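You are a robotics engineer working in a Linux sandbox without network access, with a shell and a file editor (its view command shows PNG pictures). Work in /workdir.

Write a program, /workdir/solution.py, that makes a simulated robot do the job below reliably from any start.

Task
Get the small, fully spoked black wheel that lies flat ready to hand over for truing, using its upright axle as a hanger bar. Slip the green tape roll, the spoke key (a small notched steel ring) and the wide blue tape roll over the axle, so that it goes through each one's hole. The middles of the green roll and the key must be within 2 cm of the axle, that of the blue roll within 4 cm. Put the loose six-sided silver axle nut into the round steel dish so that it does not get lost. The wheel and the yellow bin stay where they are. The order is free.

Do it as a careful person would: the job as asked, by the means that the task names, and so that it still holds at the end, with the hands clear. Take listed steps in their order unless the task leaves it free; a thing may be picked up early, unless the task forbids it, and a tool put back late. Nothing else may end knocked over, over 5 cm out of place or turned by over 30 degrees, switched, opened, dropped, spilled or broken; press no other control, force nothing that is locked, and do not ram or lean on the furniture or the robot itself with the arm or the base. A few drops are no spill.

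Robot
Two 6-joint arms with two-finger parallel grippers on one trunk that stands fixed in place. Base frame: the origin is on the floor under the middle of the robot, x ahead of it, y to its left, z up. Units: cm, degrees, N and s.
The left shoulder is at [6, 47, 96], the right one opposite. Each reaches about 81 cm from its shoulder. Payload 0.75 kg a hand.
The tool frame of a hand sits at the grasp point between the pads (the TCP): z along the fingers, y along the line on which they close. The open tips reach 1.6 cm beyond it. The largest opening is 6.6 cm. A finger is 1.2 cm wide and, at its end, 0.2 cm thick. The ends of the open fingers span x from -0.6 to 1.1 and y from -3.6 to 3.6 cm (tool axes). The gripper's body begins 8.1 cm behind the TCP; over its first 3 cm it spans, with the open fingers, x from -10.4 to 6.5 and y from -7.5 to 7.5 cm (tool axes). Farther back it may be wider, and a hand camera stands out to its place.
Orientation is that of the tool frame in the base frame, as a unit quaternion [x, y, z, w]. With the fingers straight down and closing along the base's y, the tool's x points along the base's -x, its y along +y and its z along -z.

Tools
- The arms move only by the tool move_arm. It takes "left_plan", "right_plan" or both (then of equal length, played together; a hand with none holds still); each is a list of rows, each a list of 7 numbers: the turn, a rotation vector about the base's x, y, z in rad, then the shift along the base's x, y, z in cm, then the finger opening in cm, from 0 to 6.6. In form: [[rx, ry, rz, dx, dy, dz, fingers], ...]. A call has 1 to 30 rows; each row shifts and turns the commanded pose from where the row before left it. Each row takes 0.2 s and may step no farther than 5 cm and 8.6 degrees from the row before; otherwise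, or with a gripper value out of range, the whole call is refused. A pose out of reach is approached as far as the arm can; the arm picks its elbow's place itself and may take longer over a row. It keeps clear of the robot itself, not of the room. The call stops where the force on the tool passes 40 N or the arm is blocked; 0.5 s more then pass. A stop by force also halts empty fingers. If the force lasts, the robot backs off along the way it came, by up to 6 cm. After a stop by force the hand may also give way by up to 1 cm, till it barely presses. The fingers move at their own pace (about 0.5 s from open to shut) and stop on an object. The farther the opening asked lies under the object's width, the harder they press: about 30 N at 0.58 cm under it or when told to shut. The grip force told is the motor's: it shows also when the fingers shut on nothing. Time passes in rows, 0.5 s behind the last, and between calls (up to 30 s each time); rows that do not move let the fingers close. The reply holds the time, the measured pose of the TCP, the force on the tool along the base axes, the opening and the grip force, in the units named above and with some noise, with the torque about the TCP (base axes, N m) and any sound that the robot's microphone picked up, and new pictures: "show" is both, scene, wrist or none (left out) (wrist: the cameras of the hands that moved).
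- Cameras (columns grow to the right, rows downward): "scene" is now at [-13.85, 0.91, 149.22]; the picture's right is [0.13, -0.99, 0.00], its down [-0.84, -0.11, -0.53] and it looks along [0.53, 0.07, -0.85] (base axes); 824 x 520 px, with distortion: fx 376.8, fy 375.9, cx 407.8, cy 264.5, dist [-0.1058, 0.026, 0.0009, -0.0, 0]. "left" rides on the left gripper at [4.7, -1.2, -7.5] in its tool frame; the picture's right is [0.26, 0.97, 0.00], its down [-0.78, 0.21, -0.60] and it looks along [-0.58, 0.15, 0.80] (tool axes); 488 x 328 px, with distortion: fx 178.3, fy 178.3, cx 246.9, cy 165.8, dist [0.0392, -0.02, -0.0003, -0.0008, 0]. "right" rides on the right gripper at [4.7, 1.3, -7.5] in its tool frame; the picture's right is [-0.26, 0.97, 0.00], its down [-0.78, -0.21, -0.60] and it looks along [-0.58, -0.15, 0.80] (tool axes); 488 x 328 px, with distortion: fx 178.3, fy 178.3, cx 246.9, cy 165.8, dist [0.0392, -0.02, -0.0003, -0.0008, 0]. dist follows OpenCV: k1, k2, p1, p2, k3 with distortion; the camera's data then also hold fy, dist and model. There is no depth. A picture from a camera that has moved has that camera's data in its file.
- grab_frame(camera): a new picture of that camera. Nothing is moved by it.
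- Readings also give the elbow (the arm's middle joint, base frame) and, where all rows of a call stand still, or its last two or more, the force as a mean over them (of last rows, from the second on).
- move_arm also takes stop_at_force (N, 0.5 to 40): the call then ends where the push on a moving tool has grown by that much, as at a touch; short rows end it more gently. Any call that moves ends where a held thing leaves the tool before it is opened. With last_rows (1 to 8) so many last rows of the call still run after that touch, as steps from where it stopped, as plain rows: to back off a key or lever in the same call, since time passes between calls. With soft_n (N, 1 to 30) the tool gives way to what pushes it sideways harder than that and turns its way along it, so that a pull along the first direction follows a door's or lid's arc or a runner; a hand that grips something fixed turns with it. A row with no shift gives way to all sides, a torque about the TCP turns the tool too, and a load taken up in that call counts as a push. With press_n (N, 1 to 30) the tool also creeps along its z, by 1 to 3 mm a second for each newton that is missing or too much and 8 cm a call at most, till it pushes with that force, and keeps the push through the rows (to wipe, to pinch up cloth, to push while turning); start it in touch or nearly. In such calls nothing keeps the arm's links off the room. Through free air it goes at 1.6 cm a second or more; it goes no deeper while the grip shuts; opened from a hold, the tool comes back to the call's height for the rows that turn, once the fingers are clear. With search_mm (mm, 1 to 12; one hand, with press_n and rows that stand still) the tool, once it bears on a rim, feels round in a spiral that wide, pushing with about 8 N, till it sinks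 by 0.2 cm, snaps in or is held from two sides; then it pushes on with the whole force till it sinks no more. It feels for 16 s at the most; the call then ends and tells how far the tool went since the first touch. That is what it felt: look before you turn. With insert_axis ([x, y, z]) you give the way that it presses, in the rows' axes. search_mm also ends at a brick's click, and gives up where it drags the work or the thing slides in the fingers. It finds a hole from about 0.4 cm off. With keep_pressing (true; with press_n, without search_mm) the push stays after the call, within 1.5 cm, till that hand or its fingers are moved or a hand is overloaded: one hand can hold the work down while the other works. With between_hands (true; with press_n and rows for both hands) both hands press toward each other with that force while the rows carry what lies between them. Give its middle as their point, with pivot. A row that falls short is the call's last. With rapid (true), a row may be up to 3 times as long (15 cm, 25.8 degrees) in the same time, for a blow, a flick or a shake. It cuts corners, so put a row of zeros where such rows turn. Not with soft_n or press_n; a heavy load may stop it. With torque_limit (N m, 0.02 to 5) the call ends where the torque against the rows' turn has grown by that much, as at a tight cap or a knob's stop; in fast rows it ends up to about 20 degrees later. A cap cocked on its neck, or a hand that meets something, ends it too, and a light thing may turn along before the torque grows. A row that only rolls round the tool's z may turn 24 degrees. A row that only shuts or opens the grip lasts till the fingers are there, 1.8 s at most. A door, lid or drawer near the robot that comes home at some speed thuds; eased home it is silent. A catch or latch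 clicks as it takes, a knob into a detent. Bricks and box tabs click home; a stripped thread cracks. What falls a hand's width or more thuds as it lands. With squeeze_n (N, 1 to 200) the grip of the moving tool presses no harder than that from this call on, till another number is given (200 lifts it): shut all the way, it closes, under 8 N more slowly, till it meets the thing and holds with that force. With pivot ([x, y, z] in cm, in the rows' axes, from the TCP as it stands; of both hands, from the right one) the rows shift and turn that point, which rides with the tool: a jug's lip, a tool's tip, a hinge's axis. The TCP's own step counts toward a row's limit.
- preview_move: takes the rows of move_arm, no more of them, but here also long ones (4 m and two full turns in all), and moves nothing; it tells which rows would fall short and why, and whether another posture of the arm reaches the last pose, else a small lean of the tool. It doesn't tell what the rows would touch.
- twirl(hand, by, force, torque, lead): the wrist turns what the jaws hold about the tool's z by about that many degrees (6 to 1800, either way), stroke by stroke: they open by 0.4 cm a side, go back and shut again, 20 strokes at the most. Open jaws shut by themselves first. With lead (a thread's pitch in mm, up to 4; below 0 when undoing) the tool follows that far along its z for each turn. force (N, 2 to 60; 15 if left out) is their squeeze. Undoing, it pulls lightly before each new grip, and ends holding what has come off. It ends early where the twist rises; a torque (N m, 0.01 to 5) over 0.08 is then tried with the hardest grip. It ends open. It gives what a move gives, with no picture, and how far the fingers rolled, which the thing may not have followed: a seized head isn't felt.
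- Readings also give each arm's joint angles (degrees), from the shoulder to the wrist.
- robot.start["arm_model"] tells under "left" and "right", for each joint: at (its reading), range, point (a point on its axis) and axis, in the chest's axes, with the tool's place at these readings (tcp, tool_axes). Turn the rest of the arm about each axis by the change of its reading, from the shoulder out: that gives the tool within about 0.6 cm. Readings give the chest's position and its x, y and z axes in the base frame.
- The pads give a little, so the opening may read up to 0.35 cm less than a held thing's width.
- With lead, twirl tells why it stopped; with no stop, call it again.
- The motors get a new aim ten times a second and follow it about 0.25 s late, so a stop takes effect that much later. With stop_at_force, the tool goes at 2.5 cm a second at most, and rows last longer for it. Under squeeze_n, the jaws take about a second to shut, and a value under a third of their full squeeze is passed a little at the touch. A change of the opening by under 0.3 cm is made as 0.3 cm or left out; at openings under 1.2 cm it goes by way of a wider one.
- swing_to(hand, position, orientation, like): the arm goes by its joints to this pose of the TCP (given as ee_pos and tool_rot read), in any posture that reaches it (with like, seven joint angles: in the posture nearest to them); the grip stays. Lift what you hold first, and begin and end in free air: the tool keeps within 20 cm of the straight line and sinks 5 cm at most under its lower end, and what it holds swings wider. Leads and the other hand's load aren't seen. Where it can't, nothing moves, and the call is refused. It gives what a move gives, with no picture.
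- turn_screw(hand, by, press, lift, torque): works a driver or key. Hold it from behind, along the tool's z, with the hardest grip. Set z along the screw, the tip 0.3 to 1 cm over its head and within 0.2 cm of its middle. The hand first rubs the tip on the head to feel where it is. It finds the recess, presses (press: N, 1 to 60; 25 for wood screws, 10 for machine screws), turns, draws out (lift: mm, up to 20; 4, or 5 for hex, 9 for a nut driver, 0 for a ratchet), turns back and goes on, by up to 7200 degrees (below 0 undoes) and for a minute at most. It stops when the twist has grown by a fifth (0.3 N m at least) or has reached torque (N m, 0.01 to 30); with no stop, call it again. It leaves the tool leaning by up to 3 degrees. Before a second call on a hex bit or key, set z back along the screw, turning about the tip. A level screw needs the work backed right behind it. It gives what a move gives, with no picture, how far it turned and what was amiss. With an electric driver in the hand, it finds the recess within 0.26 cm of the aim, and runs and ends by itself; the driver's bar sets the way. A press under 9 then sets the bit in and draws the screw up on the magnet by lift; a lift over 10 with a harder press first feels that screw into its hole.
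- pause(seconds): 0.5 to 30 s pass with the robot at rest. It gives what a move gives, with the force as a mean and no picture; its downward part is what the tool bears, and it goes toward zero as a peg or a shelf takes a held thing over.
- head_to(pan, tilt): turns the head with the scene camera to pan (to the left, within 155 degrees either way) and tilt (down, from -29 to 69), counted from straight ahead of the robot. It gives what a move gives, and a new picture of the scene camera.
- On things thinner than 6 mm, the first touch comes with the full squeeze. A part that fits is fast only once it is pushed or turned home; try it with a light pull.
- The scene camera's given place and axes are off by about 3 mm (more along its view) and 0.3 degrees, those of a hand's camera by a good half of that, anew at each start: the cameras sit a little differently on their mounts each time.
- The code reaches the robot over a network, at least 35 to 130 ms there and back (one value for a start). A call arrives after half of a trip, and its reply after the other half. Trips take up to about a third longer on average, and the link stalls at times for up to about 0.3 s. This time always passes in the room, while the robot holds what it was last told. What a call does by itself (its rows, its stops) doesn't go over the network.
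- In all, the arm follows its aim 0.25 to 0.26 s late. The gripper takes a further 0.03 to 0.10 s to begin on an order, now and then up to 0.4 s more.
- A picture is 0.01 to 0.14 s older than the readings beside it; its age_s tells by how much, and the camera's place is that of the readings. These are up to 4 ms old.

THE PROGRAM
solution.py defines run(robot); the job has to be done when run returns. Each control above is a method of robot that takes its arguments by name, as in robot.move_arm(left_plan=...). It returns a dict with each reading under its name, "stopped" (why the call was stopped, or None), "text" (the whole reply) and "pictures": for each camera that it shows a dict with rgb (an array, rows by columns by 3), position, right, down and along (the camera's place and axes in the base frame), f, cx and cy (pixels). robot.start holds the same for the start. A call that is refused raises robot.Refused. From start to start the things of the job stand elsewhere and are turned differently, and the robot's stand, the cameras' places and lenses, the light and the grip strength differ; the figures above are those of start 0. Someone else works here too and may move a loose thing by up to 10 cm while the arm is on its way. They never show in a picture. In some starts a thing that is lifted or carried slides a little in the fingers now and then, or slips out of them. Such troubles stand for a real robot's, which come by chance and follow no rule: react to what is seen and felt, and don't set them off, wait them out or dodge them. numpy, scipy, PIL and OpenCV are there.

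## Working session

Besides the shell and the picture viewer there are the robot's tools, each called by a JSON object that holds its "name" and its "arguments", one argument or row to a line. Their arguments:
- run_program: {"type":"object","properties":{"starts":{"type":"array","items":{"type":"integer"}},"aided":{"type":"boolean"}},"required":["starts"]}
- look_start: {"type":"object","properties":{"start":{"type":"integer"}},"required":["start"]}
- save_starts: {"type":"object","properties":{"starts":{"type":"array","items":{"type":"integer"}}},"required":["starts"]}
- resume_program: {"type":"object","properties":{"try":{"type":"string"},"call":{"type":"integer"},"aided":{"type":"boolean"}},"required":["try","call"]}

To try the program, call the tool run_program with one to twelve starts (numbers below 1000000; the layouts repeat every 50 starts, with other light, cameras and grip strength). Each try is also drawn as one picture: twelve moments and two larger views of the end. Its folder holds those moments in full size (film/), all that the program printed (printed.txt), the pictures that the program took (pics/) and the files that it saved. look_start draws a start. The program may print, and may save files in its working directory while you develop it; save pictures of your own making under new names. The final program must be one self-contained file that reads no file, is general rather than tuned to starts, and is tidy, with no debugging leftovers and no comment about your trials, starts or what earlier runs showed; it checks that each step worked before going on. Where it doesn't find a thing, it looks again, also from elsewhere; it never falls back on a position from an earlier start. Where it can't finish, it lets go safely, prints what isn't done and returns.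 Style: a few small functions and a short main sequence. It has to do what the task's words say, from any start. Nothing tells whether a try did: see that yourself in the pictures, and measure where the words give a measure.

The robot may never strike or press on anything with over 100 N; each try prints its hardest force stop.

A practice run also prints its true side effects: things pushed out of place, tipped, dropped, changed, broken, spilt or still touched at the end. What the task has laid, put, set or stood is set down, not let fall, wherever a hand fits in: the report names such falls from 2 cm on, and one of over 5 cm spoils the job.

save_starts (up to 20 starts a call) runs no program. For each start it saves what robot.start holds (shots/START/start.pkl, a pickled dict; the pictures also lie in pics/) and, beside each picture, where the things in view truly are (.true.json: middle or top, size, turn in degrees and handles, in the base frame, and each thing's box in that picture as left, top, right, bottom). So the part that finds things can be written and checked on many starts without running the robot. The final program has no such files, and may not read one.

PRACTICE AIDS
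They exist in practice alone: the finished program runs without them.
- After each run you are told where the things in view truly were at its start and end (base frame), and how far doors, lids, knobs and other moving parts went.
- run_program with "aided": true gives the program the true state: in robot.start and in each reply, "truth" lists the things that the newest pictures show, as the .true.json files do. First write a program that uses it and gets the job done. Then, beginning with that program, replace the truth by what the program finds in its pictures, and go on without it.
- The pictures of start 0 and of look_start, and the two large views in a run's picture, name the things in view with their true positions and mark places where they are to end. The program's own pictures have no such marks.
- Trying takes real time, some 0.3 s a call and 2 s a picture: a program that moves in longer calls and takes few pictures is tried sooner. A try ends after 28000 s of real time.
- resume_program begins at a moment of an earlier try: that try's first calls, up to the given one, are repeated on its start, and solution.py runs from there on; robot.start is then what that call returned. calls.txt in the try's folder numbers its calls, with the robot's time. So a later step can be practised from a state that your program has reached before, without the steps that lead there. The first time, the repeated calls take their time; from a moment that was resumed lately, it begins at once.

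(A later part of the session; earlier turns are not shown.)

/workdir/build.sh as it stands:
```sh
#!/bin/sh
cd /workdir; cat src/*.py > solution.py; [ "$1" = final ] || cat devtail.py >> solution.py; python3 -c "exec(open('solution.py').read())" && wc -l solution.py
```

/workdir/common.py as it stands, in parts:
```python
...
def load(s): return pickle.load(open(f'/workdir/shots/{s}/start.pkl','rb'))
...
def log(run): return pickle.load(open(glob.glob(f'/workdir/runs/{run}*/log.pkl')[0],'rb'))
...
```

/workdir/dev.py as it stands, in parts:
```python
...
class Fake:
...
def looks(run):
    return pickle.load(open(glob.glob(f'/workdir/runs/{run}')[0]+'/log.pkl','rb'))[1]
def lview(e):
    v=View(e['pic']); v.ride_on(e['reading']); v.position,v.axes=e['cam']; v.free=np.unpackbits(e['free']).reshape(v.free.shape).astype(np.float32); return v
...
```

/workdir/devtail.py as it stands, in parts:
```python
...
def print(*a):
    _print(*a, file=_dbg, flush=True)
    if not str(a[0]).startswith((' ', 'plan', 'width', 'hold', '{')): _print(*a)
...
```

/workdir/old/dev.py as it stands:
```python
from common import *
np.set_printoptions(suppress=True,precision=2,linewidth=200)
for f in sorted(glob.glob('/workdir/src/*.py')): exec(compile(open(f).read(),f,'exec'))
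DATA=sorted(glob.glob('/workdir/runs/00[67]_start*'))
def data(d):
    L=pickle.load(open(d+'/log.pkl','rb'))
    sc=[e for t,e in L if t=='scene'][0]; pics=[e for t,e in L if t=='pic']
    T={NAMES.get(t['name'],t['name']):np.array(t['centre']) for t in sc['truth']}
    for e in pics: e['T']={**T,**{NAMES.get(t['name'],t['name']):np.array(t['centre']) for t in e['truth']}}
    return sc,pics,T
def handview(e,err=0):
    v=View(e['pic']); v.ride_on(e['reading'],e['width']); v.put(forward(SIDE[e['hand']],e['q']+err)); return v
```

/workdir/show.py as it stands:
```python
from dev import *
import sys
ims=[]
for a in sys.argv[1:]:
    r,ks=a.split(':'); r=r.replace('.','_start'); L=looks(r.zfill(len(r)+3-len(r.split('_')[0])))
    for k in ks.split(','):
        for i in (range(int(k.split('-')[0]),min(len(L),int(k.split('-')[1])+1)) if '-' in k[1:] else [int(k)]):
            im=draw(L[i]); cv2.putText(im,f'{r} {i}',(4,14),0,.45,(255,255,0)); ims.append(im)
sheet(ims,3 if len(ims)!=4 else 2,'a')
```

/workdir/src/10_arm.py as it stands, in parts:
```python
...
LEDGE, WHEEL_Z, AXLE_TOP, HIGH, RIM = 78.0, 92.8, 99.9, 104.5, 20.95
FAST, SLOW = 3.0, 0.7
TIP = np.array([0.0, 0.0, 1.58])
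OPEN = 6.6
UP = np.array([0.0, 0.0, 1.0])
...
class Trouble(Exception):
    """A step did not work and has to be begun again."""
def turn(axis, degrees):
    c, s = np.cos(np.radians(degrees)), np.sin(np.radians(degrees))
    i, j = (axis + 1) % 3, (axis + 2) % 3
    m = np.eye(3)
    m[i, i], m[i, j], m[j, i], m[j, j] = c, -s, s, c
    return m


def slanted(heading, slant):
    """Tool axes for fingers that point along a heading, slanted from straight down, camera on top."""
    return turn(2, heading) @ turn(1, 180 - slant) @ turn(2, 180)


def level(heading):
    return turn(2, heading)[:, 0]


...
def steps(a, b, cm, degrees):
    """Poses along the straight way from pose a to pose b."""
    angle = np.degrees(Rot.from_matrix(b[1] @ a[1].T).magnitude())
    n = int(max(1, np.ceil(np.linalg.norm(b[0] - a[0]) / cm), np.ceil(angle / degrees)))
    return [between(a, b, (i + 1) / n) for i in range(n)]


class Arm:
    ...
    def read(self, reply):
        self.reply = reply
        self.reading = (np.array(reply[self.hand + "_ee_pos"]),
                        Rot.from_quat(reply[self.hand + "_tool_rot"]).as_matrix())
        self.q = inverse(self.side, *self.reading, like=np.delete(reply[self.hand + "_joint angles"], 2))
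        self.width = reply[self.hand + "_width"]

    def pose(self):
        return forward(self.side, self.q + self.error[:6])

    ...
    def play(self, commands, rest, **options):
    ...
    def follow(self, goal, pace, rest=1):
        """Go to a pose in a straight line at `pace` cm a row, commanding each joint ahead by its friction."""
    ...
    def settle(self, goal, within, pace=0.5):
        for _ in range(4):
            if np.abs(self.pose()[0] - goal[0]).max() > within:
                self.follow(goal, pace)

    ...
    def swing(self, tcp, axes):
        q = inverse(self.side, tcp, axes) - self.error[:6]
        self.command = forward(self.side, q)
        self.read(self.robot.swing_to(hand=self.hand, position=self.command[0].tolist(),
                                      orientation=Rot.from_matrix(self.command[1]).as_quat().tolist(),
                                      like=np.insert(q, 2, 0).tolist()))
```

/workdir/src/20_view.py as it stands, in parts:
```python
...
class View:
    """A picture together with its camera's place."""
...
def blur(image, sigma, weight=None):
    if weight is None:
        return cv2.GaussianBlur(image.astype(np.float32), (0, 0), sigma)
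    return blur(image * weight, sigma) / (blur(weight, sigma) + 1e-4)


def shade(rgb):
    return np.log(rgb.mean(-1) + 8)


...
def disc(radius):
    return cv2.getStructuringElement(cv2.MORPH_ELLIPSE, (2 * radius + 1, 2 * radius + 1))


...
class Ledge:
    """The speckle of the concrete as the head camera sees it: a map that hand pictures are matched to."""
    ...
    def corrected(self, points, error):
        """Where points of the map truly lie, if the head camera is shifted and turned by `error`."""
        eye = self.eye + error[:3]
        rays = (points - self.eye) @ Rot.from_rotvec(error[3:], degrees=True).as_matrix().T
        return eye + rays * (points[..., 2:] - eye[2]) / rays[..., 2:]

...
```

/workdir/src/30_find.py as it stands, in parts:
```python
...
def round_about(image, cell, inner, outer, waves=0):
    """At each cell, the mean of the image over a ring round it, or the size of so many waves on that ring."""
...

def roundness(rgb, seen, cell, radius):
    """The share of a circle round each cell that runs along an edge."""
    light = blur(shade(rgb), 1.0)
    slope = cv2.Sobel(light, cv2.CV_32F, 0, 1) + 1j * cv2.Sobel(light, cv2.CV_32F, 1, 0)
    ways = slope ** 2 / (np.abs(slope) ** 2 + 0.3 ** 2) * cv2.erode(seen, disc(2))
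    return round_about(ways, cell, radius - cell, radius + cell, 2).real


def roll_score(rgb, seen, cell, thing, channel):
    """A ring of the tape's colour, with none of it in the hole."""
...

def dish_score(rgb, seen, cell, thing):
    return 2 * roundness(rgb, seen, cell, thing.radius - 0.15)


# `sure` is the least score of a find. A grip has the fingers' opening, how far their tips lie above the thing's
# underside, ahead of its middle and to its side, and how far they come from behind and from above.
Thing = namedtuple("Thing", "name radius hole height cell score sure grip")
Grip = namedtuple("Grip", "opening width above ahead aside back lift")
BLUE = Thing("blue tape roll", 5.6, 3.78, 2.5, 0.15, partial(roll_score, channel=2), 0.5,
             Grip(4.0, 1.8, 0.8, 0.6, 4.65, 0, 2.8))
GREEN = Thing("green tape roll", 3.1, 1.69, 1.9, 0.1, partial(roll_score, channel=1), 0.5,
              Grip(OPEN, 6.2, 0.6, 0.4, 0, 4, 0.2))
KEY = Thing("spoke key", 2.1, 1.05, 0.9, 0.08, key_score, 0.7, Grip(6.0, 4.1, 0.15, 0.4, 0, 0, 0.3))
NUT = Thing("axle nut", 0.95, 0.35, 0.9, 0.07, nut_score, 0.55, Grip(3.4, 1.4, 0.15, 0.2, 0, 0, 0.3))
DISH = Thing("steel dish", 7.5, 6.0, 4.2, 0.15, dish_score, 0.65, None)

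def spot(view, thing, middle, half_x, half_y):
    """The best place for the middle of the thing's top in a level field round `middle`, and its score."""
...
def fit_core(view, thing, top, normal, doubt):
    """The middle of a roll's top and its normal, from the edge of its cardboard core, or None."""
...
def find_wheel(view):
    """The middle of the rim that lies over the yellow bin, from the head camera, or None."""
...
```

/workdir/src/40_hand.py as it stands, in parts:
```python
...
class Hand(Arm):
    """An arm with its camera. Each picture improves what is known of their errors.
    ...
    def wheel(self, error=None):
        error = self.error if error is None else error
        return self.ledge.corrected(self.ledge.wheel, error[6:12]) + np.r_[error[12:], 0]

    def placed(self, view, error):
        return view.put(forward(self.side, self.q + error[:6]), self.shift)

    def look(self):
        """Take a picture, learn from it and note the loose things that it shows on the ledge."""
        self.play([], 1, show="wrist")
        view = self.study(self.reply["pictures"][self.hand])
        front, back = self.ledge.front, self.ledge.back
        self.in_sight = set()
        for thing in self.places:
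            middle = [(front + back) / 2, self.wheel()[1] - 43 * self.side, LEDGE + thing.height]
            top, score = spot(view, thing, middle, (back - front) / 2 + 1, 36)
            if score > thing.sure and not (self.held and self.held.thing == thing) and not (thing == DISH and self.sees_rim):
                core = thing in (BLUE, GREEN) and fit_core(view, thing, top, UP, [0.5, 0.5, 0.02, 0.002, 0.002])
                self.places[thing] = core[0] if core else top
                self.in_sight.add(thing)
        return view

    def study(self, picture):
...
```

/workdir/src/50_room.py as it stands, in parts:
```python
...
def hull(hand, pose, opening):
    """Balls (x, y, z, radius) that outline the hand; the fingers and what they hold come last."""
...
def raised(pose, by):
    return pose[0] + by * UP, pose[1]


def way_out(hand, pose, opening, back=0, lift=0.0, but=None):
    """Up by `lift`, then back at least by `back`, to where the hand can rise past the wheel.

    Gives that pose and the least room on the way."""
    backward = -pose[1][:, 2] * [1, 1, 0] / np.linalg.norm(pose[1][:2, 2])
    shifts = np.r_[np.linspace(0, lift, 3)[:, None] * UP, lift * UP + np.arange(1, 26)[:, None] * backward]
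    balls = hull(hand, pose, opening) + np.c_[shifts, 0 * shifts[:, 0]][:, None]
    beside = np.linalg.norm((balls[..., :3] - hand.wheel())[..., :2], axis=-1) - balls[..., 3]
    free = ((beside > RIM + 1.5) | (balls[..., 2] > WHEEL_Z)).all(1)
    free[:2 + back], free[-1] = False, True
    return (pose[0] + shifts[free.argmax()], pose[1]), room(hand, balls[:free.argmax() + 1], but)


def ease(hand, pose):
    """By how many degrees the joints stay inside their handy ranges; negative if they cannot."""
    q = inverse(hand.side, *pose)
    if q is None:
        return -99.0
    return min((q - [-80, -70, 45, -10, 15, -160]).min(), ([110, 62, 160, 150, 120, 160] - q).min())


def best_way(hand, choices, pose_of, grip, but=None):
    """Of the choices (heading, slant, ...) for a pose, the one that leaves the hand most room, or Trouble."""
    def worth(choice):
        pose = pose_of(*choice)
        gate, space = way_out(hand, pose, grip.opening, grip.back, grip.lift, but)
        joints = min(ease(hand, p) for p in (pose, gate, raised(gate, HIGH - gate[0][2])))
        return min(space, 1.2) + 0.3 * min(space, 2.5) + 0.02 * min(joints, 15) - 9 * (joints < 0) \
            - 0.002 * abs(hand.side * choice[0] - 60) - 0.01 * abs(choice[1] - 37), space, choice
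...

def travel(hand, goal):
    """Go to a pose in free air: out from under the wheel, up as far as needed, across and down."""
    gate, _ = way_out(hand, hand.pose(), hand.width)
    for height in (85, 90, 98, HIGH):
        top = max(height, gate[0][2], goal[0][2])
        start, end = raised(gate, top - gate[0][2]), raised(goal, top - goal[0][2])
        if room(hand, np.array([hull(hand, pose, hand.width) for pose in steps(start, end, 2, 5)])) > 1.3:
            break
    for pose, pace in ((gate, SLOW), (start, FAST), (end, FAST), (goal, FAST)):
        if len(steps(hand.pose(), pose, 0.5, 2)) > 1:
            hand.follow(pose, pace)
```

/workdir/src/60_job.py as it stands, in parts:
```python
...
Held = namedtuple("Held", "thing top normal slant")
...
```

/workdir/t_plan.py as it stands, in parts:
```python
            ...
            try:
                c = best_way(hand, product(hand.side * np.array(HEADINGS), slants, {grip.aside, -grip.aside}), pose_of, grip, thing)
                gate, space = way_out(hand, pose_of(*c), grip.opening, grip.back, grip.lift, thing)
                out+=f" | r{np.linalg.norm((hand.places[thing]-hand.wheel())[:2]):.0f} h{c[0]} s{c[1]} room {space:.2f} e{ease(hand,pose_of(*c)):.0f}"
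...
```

```bash
cd /workdir && cat >> dev.py <<'E'
def relook(run,things=False):
    S,L=pickle.load(open(glob.glob(f'/workdir/runs/{run}')[0]+'/log.pkl','rb'))
    sv=View(S[-1]); ledge=Ledge(sv,find_wheel(sv)); H={'left':Hand(Fake(),'left',(NUT,DISH)),'right':Hand(Fake(),'right',(BLUE,GREEN,KEY))}
    TH={t.name:t for t in (BLUE,GREEN,KEY,NUT,DISH)}
    for e in L:
        a=H[e['hand']]; a.ledge=ledge; a.q,a.reading,a.width=e['q'],e['reading'],e['width']
        a.held=e['held'] and Held(TH[e['held'][0]],e['held'][1],e['held'][2],0)
        yield a,e,a.study(e['pic'])
E
cat > t_g.py <<'E'
from dev import *
for D in ([.35,.3,.15],[.3,.25,.4],[.15,.15,.4]):
  Hand.DOUBT=np.r_[[2.5]*6,[D[0]]*3,[D[1]]*3,[D[2]]*2]; print(D)
  for r,W in (('009_start1',(45,-5)),('009_start4',(50,-5))):
    for i,(a,e,v) in enumerate(relook(r)):
        if i in (0,1,2,7,8,11,15,23): 
            print(r,i,a.wheel()[:2]-W,a.error[6:],a.dbg2,a.dbg3, {n:(spot(v,t,np.r_[e['truth'][n]['centre'][:2],LEDGE+t.height],2,2)[0]-a.wheel()-e['truth'][n]['centre'])[:2]+W for n,t in (('green',GREEN),('key',KEY)) if n in e['truth'] and i in(0,2,7,15,23)})
        if i==23: break
E
python3 t_g.py
```

```text
[0.35, 0.3, 0.15]
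009_start1 0 [-0.6  -0.11] [ 0.09 -0.03  0.03 -0.17  0.07  0.06  0.    0.  ] (76, 68, 0.67, 0.04) None {'green': array([ 0.04, -0.07]), 'key': array([ 0.  , -0.14])}
009_start1 1 [0.07 0.66] [ 0.49  0.45  0.14 -0.09 -0.01  0.39 -0.02 -0.1 ] (12, 12, 1.67, 0.03) 65 {}
009_start1 2 [0.16 0.63] [ 0.58  0.36  0.33 -0.07  0.07  0.44 -0.05 -0.11] (44, 41, 0.12, 0.04) None {'green': array([0.21, 0.05]), 'key': array([ 0.09, -0.01])}
009_start1 7 [0.4  0.53] [ 0.79  0.21  0.22 -0.08  0.    0.49 -0.05 -0.1 ] (46, 41, 0.08, 0.05) None {'green': array([ 0.29, -0.04]), 'key': array([-0.4 , -0.53])}
009_start1 8 [0.55 0.59] [ 0.78  0.23  0.27 -0.08  0.    0.49  0.05 -0.05] (0, 0, 0) 27 {}
009_start1 11 [0.57 0.6 ] [ 0.78  0.23  0.28 -0.08  0.    0.49  0.06 -0.04] (0, 0, 0) 47 {}
009_start1 15 [0.58 0.61] [ 0.78  0.19  0.4  -0.04  0.03  0.49  0.02 -0.03] (22, 19, 0.08, 0.03) None {'green': array([ 0.18, -0.14]), 'key': array([ 0.04, -0.11])}
009_start1 23 [0.58 0.73] [ 0.77  0.19  0.44 -0.02  0.01  0.47 -0.04  0.1 ] (15, 11, 0.08, 0.07) None {'green': array([-0.58, -0.73]), 'key': array([ 0.09, -0.16])}
009_start4 0 [-0.17  0.25] [-0.14 -0.05 -0.18  0.07  0.06 -0.12  0.    0.  ] (73, 68, 1.02, 0.04) None {'green': array([0.05, 0.06]), 'key': array([-0.13,  0.1 ])}
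009_start4 1 [-0.72 -0.74] [-1.01 -0.11  0.22 -0.1   0.11 -0.62  0.02 -0.18] (29, 27, 1.55, 0.03) 72 {}
009_start4 2 [-0.72 -0.72] [-1.03 -0.09  0.21 -0.1   0.07 -0.62 -0.02 -0.18] (47, 43, 0.06, 0.04) None {'green': array([-0.25,  0.2 ]), 'key': array([-0.27,  0.14])}
009_start4 7 [-0.77 -0.72] [-1.01 -0.12  0.29 -0.05  0.1  -0.61 -0.1  -0.19] (12, 12, 0.04, 0.03) None {'green': array([-0.26,  0.19]), 'key': array([-0.35, -1.2 ])}
009_start4 8 [-0.76 -0.72] [-1.01 -0.13  0.29 -0.05  0.1  -0.61 -0.1  -0.19] (12, 12, 0.04, 0.03) None {}
009_start4 11 [-0.51 -0.82] [-0.96 -0.2   0.29 -0.04  0.11 -0.59  0.12 -0.26] (0, 0, 0) 34 {}
009_start4 15 [-0.79 -0.84] [-1.06 -0.18  0.34  0.03  0.13 -0.65 -0.06 -0.3 ] (13, 9, 0.08, 0.08) None {'green': array([-0.34,  0.29]), 'key': array([0.79, 0.84])}
009_start4 23 [-0.69 -0.66] [-1.08 -0.16  0.35  0.04  0.13 -0.65  0.06 -0.14] (0, 0, 0) None {'green': array([0.69, 0.66]), 'key': array([-0.36,  0.05])}
[0.3, 0.25, 0.4]
009_start1 0 [-0.61 -0.11] [ 0.07 -0.02  0.02 -0.16  0.06  0.04  0.    0.  ] (76, 69, 0.67, 0.04) None {'green': array([ 0.02, -0.06]), 'key': array([-0.01, -0.14])}
009_start1 1 [0.09 0.63] [ 0.48  0.43  0.15 -0.06 -0.03  0.36 -0.03 -0.11] (12, 12, 1.68, 0.03) 65 {}
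009_start1 2 [0.18 0.6 ] [ 0.55  0.35  0.33 -0.05  0.04  0.4  -0.06 -0.11] (44, 41, 0.12, 0.05) None {'green': array([0.2 , 0.04]), 'key': array([ 0.08, -0.01])}
009_start1 7 [0.4  0.52] [ 0.78  0.22  0.23 -0.07 -0.01  0.47 -0.06 -0.11] (46, 41, 0.07, 0.05) None {'green': array([ 0.28, -0.04]), 'key': array([-0.4 , -0.52])}
009_start1 8 [0.56 0.58] [ 0.77  0.23  0.28 -0.07 -0.01  0.47  0.04 -0.05] (0, 0, 0) 30 {}
009_start1 11 [0.57 0.59] [ 0.77  0.23  0.29 -0.08 -0.01  0.47  0.05 -0.04] (0, 0, 0) 48 {}
009_start1 15 [0.59 0.6 ] [ 0.77  0.2   0.4  -0.04  0.02  0.47  0.01 -0.03] (22, 19, 0.08, 0.03) None {'green': array([ 0.18, -0.15]), 'key': array([ 0.04, -0.1 ])}
009_start1 23 [0.58 0.72] [ 0.76  0.2   0.45 -0.01  0.01  0.45 -0.05  0.09] (15, 11, 0.08, 0.07) None {'green': array([-0.58, -0.72]), 'key': array([ 0.1 , -0.16])}
009_start4 0 [-0.1   0.28] [-0.11 -0.04 -0.14  0.06  0.06 -0.09  0.    0.  ] (73, 68, 1.02, 0.04) None {'green': array([0.04, 0.05]), 'key': array([-0.12,  0.09])}
009_start4 1 [-0.7  -0.72] [-0.95 -0.12  0.24 -0.14  0.14 -0.56  0.03 -0.18] (29, 27, 1.61, 0.04) 72 {}
009_start4 2 [-0.72 -0.7 ] [-0.98 -0.1   0.22 -0.13  0.1  -0.56 -0.02 -0.18] (47, 43, 0.06, 0.04) None {'green': array([-0.23,  0.19]), 'key': array([-0.24,  0.15])}
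009_start4 7 [-0.78 -0.7 ] [-0.97 -0.13  0.3  -0.07  0.13 -0.57 -0.1  -0.19] (12, 12, 0.04, 0.03) None {'green': array([-0.24,  0.18]), 'key': array([-1.22,  2.06])}
009_start4 8 [-0.77 -0.7 ] [-0.97 -0.14  0.31 -0.07  0.13 -0.57 -0.1  -0.2 ] (12, 12, 0.04, 0.03) None {}
009_start4 11 [-0.5  -0.79] [-0.92 -0.2   0.3  -0.06  0.14 -0.54  0.15 -0.25] (0, 0, 0) 37 {}
009_start4 15 [-0.8  -0.82] [-1.05 -0.18  0.35  0.01  0.15 -0.61 -0.04 -0.31] (13, 9, 0.08, 0.07) None {'green': array([-0.34,  0.29]), 'key': array([0.8 , 0.82])}
009_start4 23 [-0.7  -0.61] [-1.07 -0.16  0.36  0.02  0.16 -0.61  0.08 -0.12] (0, 0, 0) None {'green': array([0.7 , 0.61]), 'key': array([-0.36,  0.02])}
[0.15, 0.15, 0.4]
009_start1 0 [-0.64 -0.07] [ 0.02 -0.01  0.01 -0.11  0.04  0.02  0.    0.  ] (76, 69, 0.67, 0.04) None {'green': array([-0.03, -0.04]), 'key': array([-0.04, -0.11])}
009_start1 1 [-0.    0.61] [ 0.31  0.29  0.07  0.04 -0.12  0.34 -0.05 -0.09] (12, 12, 1.66, 0.03) 65 {}
009_start1 2 [0.1  0.58] [ 0.34  0.27  0.18  0.01 -0.09  0.37 -0.03 -0.08] (44, 40, 0.14, 0.05) None {'green': array([0.15, 0.06]), 'key': array([ 0.05, -0.01])}
009_start1 7 [0.3  0.56] [ 0.6   0.16  0.17 -0.04 -0.07  0.54 -0.06 -0.11] (46, 41, 0.07, 0.05) None {'green': array([ 0.32, -0.01]), 'key': array([-0.3 , -0.56])}
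009_start1 8 [0.45 0.62] [ 0.59  0.18  0.21 -0.05 -0.08  0.53  0.05 -0.05] (0, 0, 0) 26 {}
009_start1 11 [0.48 0.62] [ 0.59  0.18  0.22 -0.05 -0.08  0.53  0.06 -0.04] (0, 0, 0) 50 {}
009_start1 15 [0.48 0.66] [ 0.6   0.17  0.3  -0.03 -0.05  0.54  0.04 -0.02] (22, 19, 0.07, 0.03) None {'green': array([ 0.22, -0.14]), 'key': array([ 0.06, -0.09])}
009_start1 23 [0.47 0.81] [ 0.59  0.17  0.33 -0.01 -0.06  0.53 -0.02  0.12] (15, 12, 0.07, 0.06) None {'green': array([-0.47, -0.81]), 'key': array([ 0.12, -0.18])}
009_start4 0 [0.08 0.32] [-0.04 -0.01 -0.04  0.02  0.06 -0.04  0.    0.  ] (73, 67, 1.01, 0.04) None {'green': array([0.05, 0.  ]), 'key': array([-0.08,  0.06])}
009_start4 1 [-0.57 -0.7 ] [-0.56 -0.07  0.14 -0.3   0.26 -0.48  0.12 -0.16] (29, 28, 1.7, 0.03) 73 {}
009_start4 2 [-0.61 -0.68] [-0.58 -0.05  0.13 -0.27  0.24 -0.49  0.06 -0.16] (47, 44, 0.07, 0.04) None {'green': array([-0.19,  0.15]), 'key': array([-0.19,  0.16])}
009_start4 7 [-0.68 -0.67] [-0.59 -0.07  0.17 -0.23  0.25 -0.5  -0.   -0.16] (12, 12, 0.04, 0.03) None {'green': array([-0.21,  0.12]), 'key': array([-1.08,  2.27])}
009_start4 8 [-0.67 -0.67] [-0.59 -0.07  0.17 -0.23  0.25 -0.5  -0.   -0.16] (12, 12, 0.04, 0.03) None {}
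009_start4 11 [-0.41 -0.73] [-0.57 -0.11  0.16 -0.23  0.25 -0.49  0.25 -0.21] (0, 0, 0) 37 {}
009_start4 15 [-0.77 -0.73] [-0.69 -0.05  0.19 -0.15  0.27 -0.57  0.05 -0.24] (13, 9, 0.08, 0.07) None {'green': array([-0.32,  0.21]), 'key': array([0.77, 0.73])}
009_start4 23 [-0.67 -0.54] [-0.71 -0.04  0.2  -0.14  0.28 -0.58  0.17 -0.07] (0, 0, 0) None {'green': array([0.67, 0.54]), 'key': array([-0.34, -0.  ])}
```

```bash
cd /workdir && cat > t_ver.py <<'E'
from dev import *
def dish2(rgb, seen, cell, thing):
    r=thing.radius-0.15
    return 2 * roundness(rgb, seen, cell, r)/np.maximum(round_about(cv2.erode(seen,disc(2)),cell,r-cell,r+cell),0.5)
D2=DISH._replace(score=dish2)
for r in ('009_start1','009_start4'):
    L=looks(r)
    for i,e in enumerate(L):
        v=lview(e); W=e['wheel']
        if e['hand']=='left':
            mid=[(e['front']+e['back'])/2,W[1]+43,82.2]
            a=spot(v,DISH,mid,14,36); b=spot(v,D2,mid,14,36)
            print(r,i,a[0]-W,round(a[1],2),b[0]-W,round(b[1],2))
        elif e['pose'][0][2]>105.5 and np.linalg.norm((e['pose'][0]-W)[:2])<6:
            print(r,i,[(t.name,(p-W)[:2],round(s,2)) for t,z in ((BLUE,98.15),(GREEN,98.8),(KEY,99.7)) for p,s in [spot(v,t,np.r_[W[:2],z],3,3)]])
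E
python3 t_ver.py; python3 show.py 9.1:11,19,27,36,38 9.4:28
```

```text
009_start1 11 [('blue tape roll', array([ 0.13, -0.18]), np.float64(0.92)), ('green tape roll', array([-3., -3.]), np.float64(0.0)), ('spoke key', array([2.92, 3.  ]), np.float64(0.3))]
009_start1 19 [('blue tape roll', array([-0.01, -0.09]), np.float64(0.92)), ('green tape roll', array([-0.22,  0.59]), np.float64(0.74)), ('spoke key', array([-0.34,  1.58]), np.float64(0.34))]
009_start1 27 [('blue tape roll', array([-0.03, -0.13]), np.float64(0.93)), ('green tape roll', array([0.04, 0.37]), np.float64(0.63)), ('spoke key', array([0.23, 0.51]), np.float64(0.99))]
009_start1 28 [ -5.76  51.56 -10.6 ] 0.55 [ -5.76  51.56 -10.6 ] 1.11
009_start1 29 [ -6.25  14.83 -10.6 ] 0.75 [  9.79  12.95 -10.6 ] 0.94
009_start1 30 [-14.09  11.06 -10.6 ] 0.47 [ -7.35  47.23 -10.6 ] 0.58
009_start1 31 [ -7.4   52.13 -10.6 ] 0.76 [ -7.41  52.13 -10.6 ] 1.16
009_start1 32 [-11.43  19.6  -10.6 ] 0.3 [-11.43  19.6  -10.6 ] 0.59
009_start1 33 [ -5.81  42.11 -10.6 ] 0.2 [ -5.81  42.11 -10.6 ] 0.4
009_start1 34 [ -2.56  41.04 -10.6 ] 0.23 [ -2.56  41.04 -10.6 ] 0.46
009_start1 35 [ -2.63  41.08 -10.6 ] 0.22 [ -2.63  41.08 -10.6 ] 0.44
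009_start1 36 [ -7.81  51.76 -10.6 ] 0.61 [ -7.82  51.77 -10.6 ] 1.13
009_start1 37 [ -7.76  51.78 -10.6 ] 0.61 [ -7.78  51.79 -10.6 ] 1.13
009_start1 38 [ -7.62  51.81 -10.6 ] 0.84 [ -7.63  51.82 -10.6 ] 1.23
009_start4 12 [('blue tape roll', array([0.16, 0.2 ]), np.float64(0.93)), ('green tape roll', array([-3., -3.]), np.float64(0.0)), ('spoke key', array([-1.42,  0.46]), np.float64(0.3))]
009_start4 20 [('blue tape roll', array([-0.04, -0.03]), np.float64(0.93)), ('green tape roll', array([ 0.66, -0.5 ]), np.float64(0.79)), ('spoke key', array([2.71, 2.69]), np.float64(0.35))]
009_start4 28 [('blue tape roll', array([0.11, 0.09]), np.float64(0.86)), ('green tape roll', array([ 0.67, -0.2 ]), np.float64(0.77)), ('spoke key', array([ 0.7 , -0.16]), np.float64(1.19))]
009_start4 29 [ -1.97  53.11 -10.6 ] 0.76 [ -1.95  53.13 -10.6 ] 1.45
009_start4 30 [ -6.05  15.15 -10.6 ] 0.78 [  9.83  13.72 -10.6 ] 0.92
009_start4 31 [-13.55  13.33 -10.6 ] 0.34 [ -1.54  48.65 -10.6 ] 0.47
009_start4 32 [  2.68  19.45 -10.6 ] 0.33 [  3.86  19.34 -10.6 ] 0.5
009_start4 33 [ -0.77  21.82 -10.6 ] 0.22 [ -2.3  21.2 -10.6] 0.43
009_start4 34 [  2.77  28.52 -10.6 ] 0.21 [  2.77  28.52 -10.6 ] 0.41
009_start4 35 [  2.76  28.59 -10.6 ] 0.19 [  2.76  28.59 -10.6 ] 0.39
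009_start4 36 [ -1.6  53.4 -10.6] 0.61 [ -1.61  53.41 -10.6 ] 1.1
009_start4 37 [ -1.57  53.37 -10.6 ] 0.61 [ -1.59  53.38 -10.6 ] 1.1
009_start4 38 [ -1.25  53.33 -10.6 ] 0.88 [ -1.25  53.34 -10.6 ] 1.27
```

View /workdir/v/a.png

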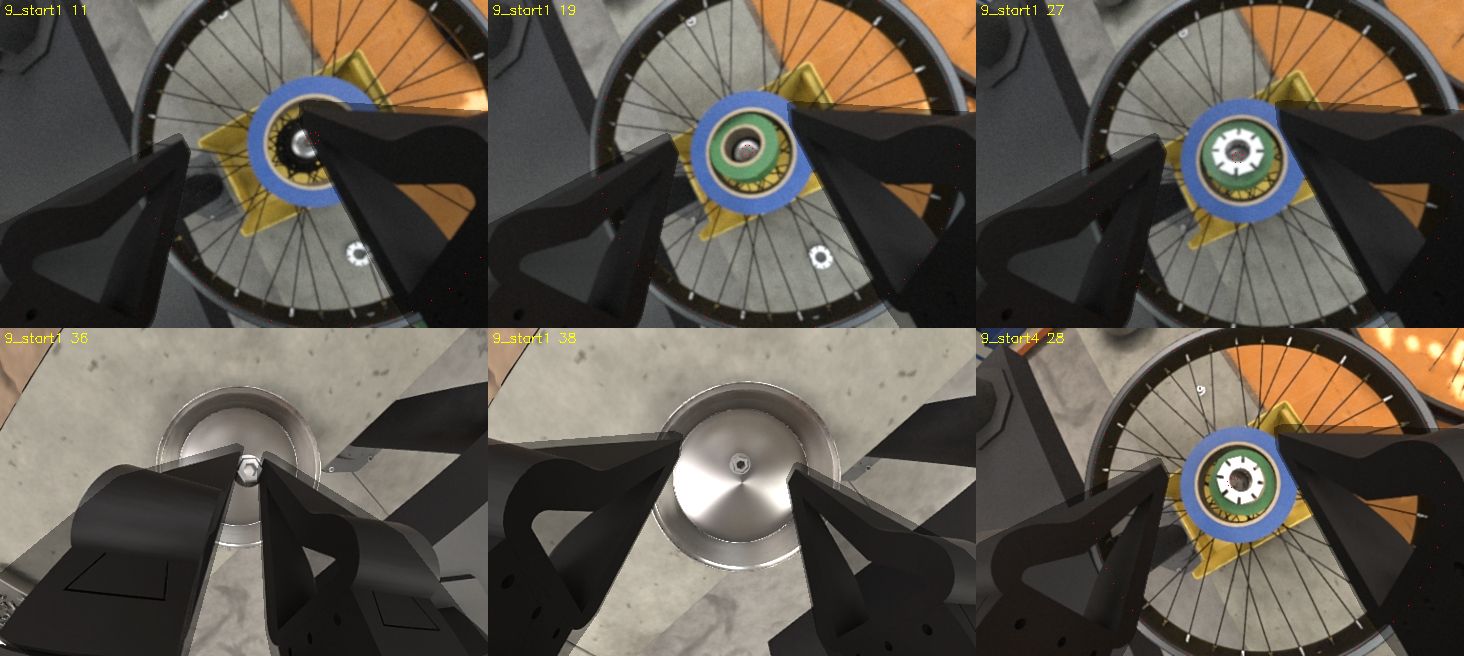

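```bash
cd /workdir && python3 - <<'E'
import re
p='src/30_find.py'; s=open(p).read()
s=s.replace('''def roundness(rgb, seen, cell, radius):
    """The share of a circle round each cell that runs along an edge."""
    light = blur(shade(rgb), 1.0)
    slope = cv2.Sobel(light, cv2.CV_32F, 0, 1) + 1j * cv2.Sobel(light, cv2.CV_32F, 1, 0)
    ways = slope ** 2 / (np.abs(slope) ** 2 + 0.3 ** 2) * cv2.erode(seen, disc(2))
    return round_about(ways, cell, radius - cell, radius + cell, 2).real


''','')
s=s.replace('''def dish_score(rgb, seen, cell, thing):
    return 2 * roundness(rgb, seen, cell, thing.radius - 0.15)
''','''def dish_score(rgb, seen, cell, thing):
    """An edge that runs along a circle of the dish's size."""
    light, seen = blur(shade(rgb), 1.0), cv2.erode(seen, disc(2))
    slope = cv2.Sobel(light, cv2.CV_32F, 0, 1) + 1j * cv2.Sobel(light, cv2.CV_32F, 1, 0)
    ways, rim = slope ** 2 / (np.abs(slope) ** 2 + 0.3 ** 2), (cell, thing.radius - 2 * cell, thing.radius)
    return 2 * round_about(ways * seen, *rim, 2).real / np.maximum(round_about(seen, *rim), 0.5)
''').replace("dish_score, 0.65, None","dish_score, 0.85, None")
open(p,'w').write(s)
p='src/40_hand.py'; s=open(p).read()
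s=s.replace('''        view = self.study(self.reply["pictures"][self.hand])
        front, back = self.ledge.front, self.ledge.back
        self.in_sight = set()
        for thing in self.places:
''','''        before = self.error[6:12]
        view = self.study(self.reply["pictures"][self.hand])
        front, back = self.ledge.front, self.ledge.back
        self.in_sight = set()
        for thing, place in self.places.items():
            if place is not None:
                self.places[thing] = self.ledge.corrected(place, self.error[6:12] - before)
''')
open(p,'w').write(s)
E
cat > src/60_job.py <<'E'


# ---------------------------------------------------------------- the job

# What a hand holds: the middle of its top and its normal in the tool's axes, and the pose and slant it was taken at.
Held = namedtuple("Held", "thing top normal origin slant")
HEADINGS = np.arange(0, 136, 5)
# Where the hand looks from: its place from the wheel's middle (forward, outward), its height, heading and slant.
STATIONS = [(-3, 38, 97, 60, 40), (-3, 10, 106, 60, 42), (-2, 30, 90, 75, 40), (0, 52, 95, 70, 38), (4, 28, 87, 90, 45),
            (-10, 25, 87, 55, 45), (4, 42, 90, 60, 38), (-8, 44, 90, 75, 38), (3, 64, 93, 60, 38), (-8, 60, 93, 60, 38)]
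PARKED = -3, 38, 108, 60, 40
# For each ring: the height of its underside when it is let go, of its top at rest, and how far off the axle it may be.
HUNG = {BLUE: (96.3, 98.15, 3.0), GREEN: (97.8, 98.8, 1.3), KEY: (99.0, 99.7, 1.1)}
DISH_FLOOR = LEDGE + 1.35


def station(hand, forward_by, outward_by, height, heading, slant):
    return np.r_[hand.wheel()[:2] + [forward_by, -hand.side * outward_by], height], slanted(hand.side * heading, slant)


def apart(a, b):
    return np.linalg.norm((a - b)[:2])


def set_up(robot):
    """Clear the head camera's view, map the ledge and bring both hands to their own side of the wheel."""
    hands = Hand(robot, "left", (NUT, DISH)), Hand(robot, "right", (BLUE, GREEN, KEY))
    for hand in hands:
        hand.play(steps(hand.command, (np.array([27, -52.0 * hand.side, 114]), turn(1, 180)), 4, 8), 1)
    for pan, tilt in ((0, 48), (8, 42), (-8, 54)):
        view = View(robot.head_to(pan=pan, tilt=tilt)["pictures"]["scene"])
        wheel = find_wheel(view)
        if wheel is not None:
            ledge = Ledge(view, wheel)
            for hand in hands:
                hand.ledge = ledge
                hand.swing(*station(hand, *PARKED))
            return hands
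    raise Trouble("the wheel is not in sight")


def search(hand, thing):
    """Look from one station after the other till the hand knows its errors and the places of its things."""
    for where in STATIONS:
        if hand.matched and hand.stations > 2 and all(place is not None for place in hand.places.values()):
            return
        travel(hand, station(hand, *where))
        hand.look()
        hand.stations += 1
    if not hand.matched or hand.places[thing] is None:
        raise Trouble(f"the {thing.name} is not in sight")


def watch(hand, thing, must_show=True):
    """Look again on the way to a thing, and make sure that it is still there."""
    before = hand.places[thing]
    hand.look()
    if must_show and thing not in hand.in_sight:
        hand.places[thing] = None
    if hand.places[thing] is None or apart(hand.places[thing], before) > 1.2:
        raise Trouble(f"the {thing.name} is not where it was")


def let_go(hand, opening, lift):
    hand.held = None
    hand.grip(opening)
    hand.follow(raised(hand.pose(), lift), SLOW)


def pick(hand, thing):
    """Take a thing off the ledge, correcting the way by a picture at each stage."""
    grip = thing.grip

    def pose_of(heading, slant, aside, up=0.0, back=0.0):
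        axes = slanted(heading, slant)
        tips = hand.places[thing] + (grip.ahead - back) * level(heading) + aside * level(heading + 90)
        return tips + (grip.above + up - thing.height) * UP - axes @ TIP, axes

    def gate():
        return way_out(hand, pose_of(*way), grip, thing)[0]

    slants = [s for s in range(31, 52, 2) if thing == NUT or ease(hand, (hand.wheel() + 9 * UP, over_axle(hand, s))) > 8]
    way = best_way(hand, product(hand.side * HEADINGS, slants, {grip.aside, -grip.aside}), pose_of, grip, thing)
    print("plan", thing.name, way, round(way_out(hand, pose_of(*way), grip, thing)[1], 2), gate()[0] - pose_of(*way)[0])
    travel(hand, raised(gate(), 86 - gate()[0][2]), OPEN)
    watch(hand, thing, False)
    hand.opening = grip.opening
    hand.follow(raised(gate(), 1.5), 1.0)
    watch(hand, thing, False)
    hand.follow(gate(), 0.5)
    if apart(gate()[0], pose_of(*way)[0]) > 4.5:
        hand.follow(pose_of(*way, grip.lift, 4), SLOW)
    watch(hand, thing)
    if grip.back:
        hand.settle(pose_of(*way, grip.lift, 3.5), 0.1)
    hand.follow(pose_of(*way, grip.lift), 0.5)
    watch(hand, thing)
    hand.follow(pose_of(*way), 0.5)
    hand.settle(pose_of(*way), 0.15)
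    hand.grip(0.0)
    print("width", hand.width, hand.pose()[0] - pose_of(*way)[0])
    tcp, axes = hand.pose()
    hand.held = Held(thing, axes.T @ (hand.places[thing] - tcp), axes.T @ UP, (tcp, axes), way[1])
    if not hand.holds():
        let_go(hand, grip.opening, grip.lift)
        raise Trouble(f"the fingers missed the {thing.name}")
    hand.places[thing] = None
    hand.follow(raised(hand.pose(), 0.35), 0.3)


def set_down(hand, pose, grip):
    """Bring what the hand holds to a pose, let go and rise."""
    gate = way_out(hand, pose, grip)[0]
    travel(hand, raised(gate, 3))
    for goal, pace in ((gate, 1.0), (raised(pose, grip.lift), SLOW), (pose, 0.5)):
        hand.follow(goal, pace)
    if not hand.holds():
        raise Trouble(f"the {hand.held.thing.name} has slipped")
    let_go(hand, grip.opening, grip.lift)


def put_back(hand):
    set_down(hand, raised(hand.held.origin, 0.4), hand.held.thing.grip)


def over_axle(hand, slant):
    """The tool's axes, at this slant, that are handiest over the axle."""
    return max((slanted(hand.side * heading, slant) for heading in range(40, 80, 5)),
               key=lambda axes: ease(hand, (hand.wheel() + 9 * UP, axes)))


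def measure_hold(hand, view):
    """Measure where the held ring sits in the fingers. If that cannot be seen, put it back."""
    (tcp, axes), thing = hand.pose(), hand.held.thing
    top, score = spot(view, thing, tcp + axes @ hand.held.top, 2, 2)
    found = (top, UP) if thing == KEY else fit_core(view, thing, top, axes @ hand.held.normal, [0.5, 0.5, 0.5, 0.1, 0.1])
    print("hold", round(score, 2), found and (axes.T @ (found[0] - tcp) - hand.held.top, found[1]))
    if score < 0.7 * thing.sure or not found:
        put_back(hand)
        raise Trouble(f"the {thing.name} sat badly in the fingers")
    hand.held = hand.held._replace(top=axes.T @ (found[0] - tcp), normal=axes.T @ found[1])


def hang(hand):
    """Slip the held ring over the axle and let go just over where it comes to rest."""
    thing, axes = hand.held.thing, over_axle(hand, hand.held.slant)

    def pose_at(underside):
        return np.r_[hand.wheel()[:2], underside + thing.height] - axes @ hand.held.top, axes

    travel(hand, pose_at(AXLE_TOP + 3))
    for underside in (AXLE_TOP + 1.5, AXLE_TOP + 0.6):
        measure_hold(hand, hand.look())
        if not hand.sees_rim:
            raise Trouble("the wheel's rim is not in sight")
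        hand.follow(pose_at(underside), 0.5)
    hand.settle(pose_at(AXLE_TOP + 0.6), 0.15)
    hand.follow(pose_at(HUNG[thing][0]), 0.3)
    let_go(hand, min(OPEN, hand.width + 1.2), 106 - hand.pose()[0][2])


def hangs(hand, thing):
    """Whether a look from above shows the ring round the axle."""
    _, height, limit = HUNG[thing]
    for where in ((0, 0, 106, 55, 40), (-1, 2, 108, 65, 44)):
        travel(hand, station(hand, *where), OPEN)
        top, score = spot(hand.look(), thing, np.r_[hand.wheel()[:2], height], 5, 5)
        print("hold: hangs", thing.name, top - hand.wheel(), round(score, 2))
        if score > 0.8 * thing.sure and apart(top, hand.wheel()) < limit:
            hand.places.pop(thing, None)
            return True
    return False


def stow(hand):
    """Set the held nut down on the floor of the dish."""
    def pose_of(heading, slant, ahead):
        axes = slanted(heading, slant)
        return np.r_[hand.places[DISH][:2], DISH_FLOOR + 0.45] + ahead * level(heading) - axes @ TIP, axes

    search(hand, DISH)
    grip = NUT.grip._replace(lift=5.5)
    way = best_way(hand, product(hand.side * HEADINGS, (20, 25, 30, 35), (-3, 0, 2)), pose_of, grip)
    gate, space = way_out(hand, pose_of(*way), grip)
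    print("plan dish", way, round(space, 2))
    travel(hand, raised(gate, 4))
    watch(hand, DISH)
    set_down(hand, pose_of(*way), grip)


def stowed(hand, thing):
    """Whether a look shows the nut in the dish."""
    hand.opening = OPEN
    hand.grip(OPEN)
    hand.look()
    search(hand, thing)
    return hand.places[DISH] is not None and apart(hand.places[thing], hand.places[DISH]) < DISH.hole


def handle(hand, thing, put, done):
    """Bring one thing to its place, beginning again after any trouble. Tells whether it is seen there."""
    for _ in range(8):
        try:
            if hand.held and not hand.holds():
                let_go(hand, OPEN, 0)
            if not hand.held:
                search(hand, thing)
                pick(hand, thing)
            put(hand)
            if done(hand, thing):
                return True
        except (Trouble, hand.robot.Refused) as trouble:
            print(f"again: {trouble}")
    return False


def run(robot):
    left, right = set_up(robot)
    for hand, thing, put, done in ((right, BLUE, hang, hangs), (right, GREEN, hang, hangs), (right, KEY, hang, hangs), (left, NUT, stow, stowed)):
        if not handle(hand, thing, put, done):
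            print("NOT DONE", thing.name)
            return
        if thing in (KEY, NUT):
            travel(hand, station(hand, *PARKED))
E
python3 - <<'E'
p='/workdir/src/50_room.py'; s=open(p).read()
s=s.replace('''def way_out(hand, pose, opening, back=0, lift=0.0, but=None):
    """Up by `lift`, then back at least by `back`, to where the hand can rise past the wheel.

    Gives that pose and the least room on the way."""
''','''def way_out(hand, pose, grip=None, but=None):
    """Up and back as far as the grip asks, and on to where the hand can rise past the wheel.

    Gives that pose and the least room on the way."""
    opening, back, lift = (grip.opening, grip.back, grip.lift) if grip else (hand.width, 0, 0.0)
''')
s=s.replace("way_out(hand, pose, grip.opening, grip.back, grip.lift, but)","way_out(hand, pose, grip, but)")
s=s.replace('''def travel(hand, goal):''','''def travel(hand, goal, opening=None):''').replace("way_out(hand, hand.pose(), hand.width)","way_out(hand, hand.pose())")
s=s.replace("hull(hand, pose, hand.width) for pose","hull(hand, pose, opening or hand.width) for pose")
s=s.replace('''            hand.follow(pose, pace)
''','''            hand.follow(pose, pace)
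        if pose is start and opening:
            hand.opening = opening
    if abs(hand.width - (opening or hand.width)) > 0.3:
        hand.grip(opening)
''')
open(p,'w').write(s)
p='/workdir/src/40_hand.py'; s=open(p).read()
s=s.replace('''    def placed(self, view, error):''','''    def holds(self):
        return abs(self.width - self.held.thing.grip.width) < 0.65

    def placed(self, view, error):''')
open(p,'w').write(s)
p='/workdir/src/60_job.py'; s=open(p).read()
s=s.replace("all(place is not None for place in hand.places.values()):","all(\n                place is not None or hand.held and hand.held.thing == other for other, place in hand.places.items()):")
open(p,'w').write(s)
p='/workdir/dev.py'; s=open(p).read()
s=s.replace("e['held'][2],0)","e['held'][2],0,0)")
open(p,'w').write(s)
p='/workdir/t_plan.py'; s=open(p).read()
s=s.replace("grip.opening, grip.back, grip.lift, thing","grip, thing")
open(p,'w').write(s)
E
./build.sh
```

```text
963 solution.py
```

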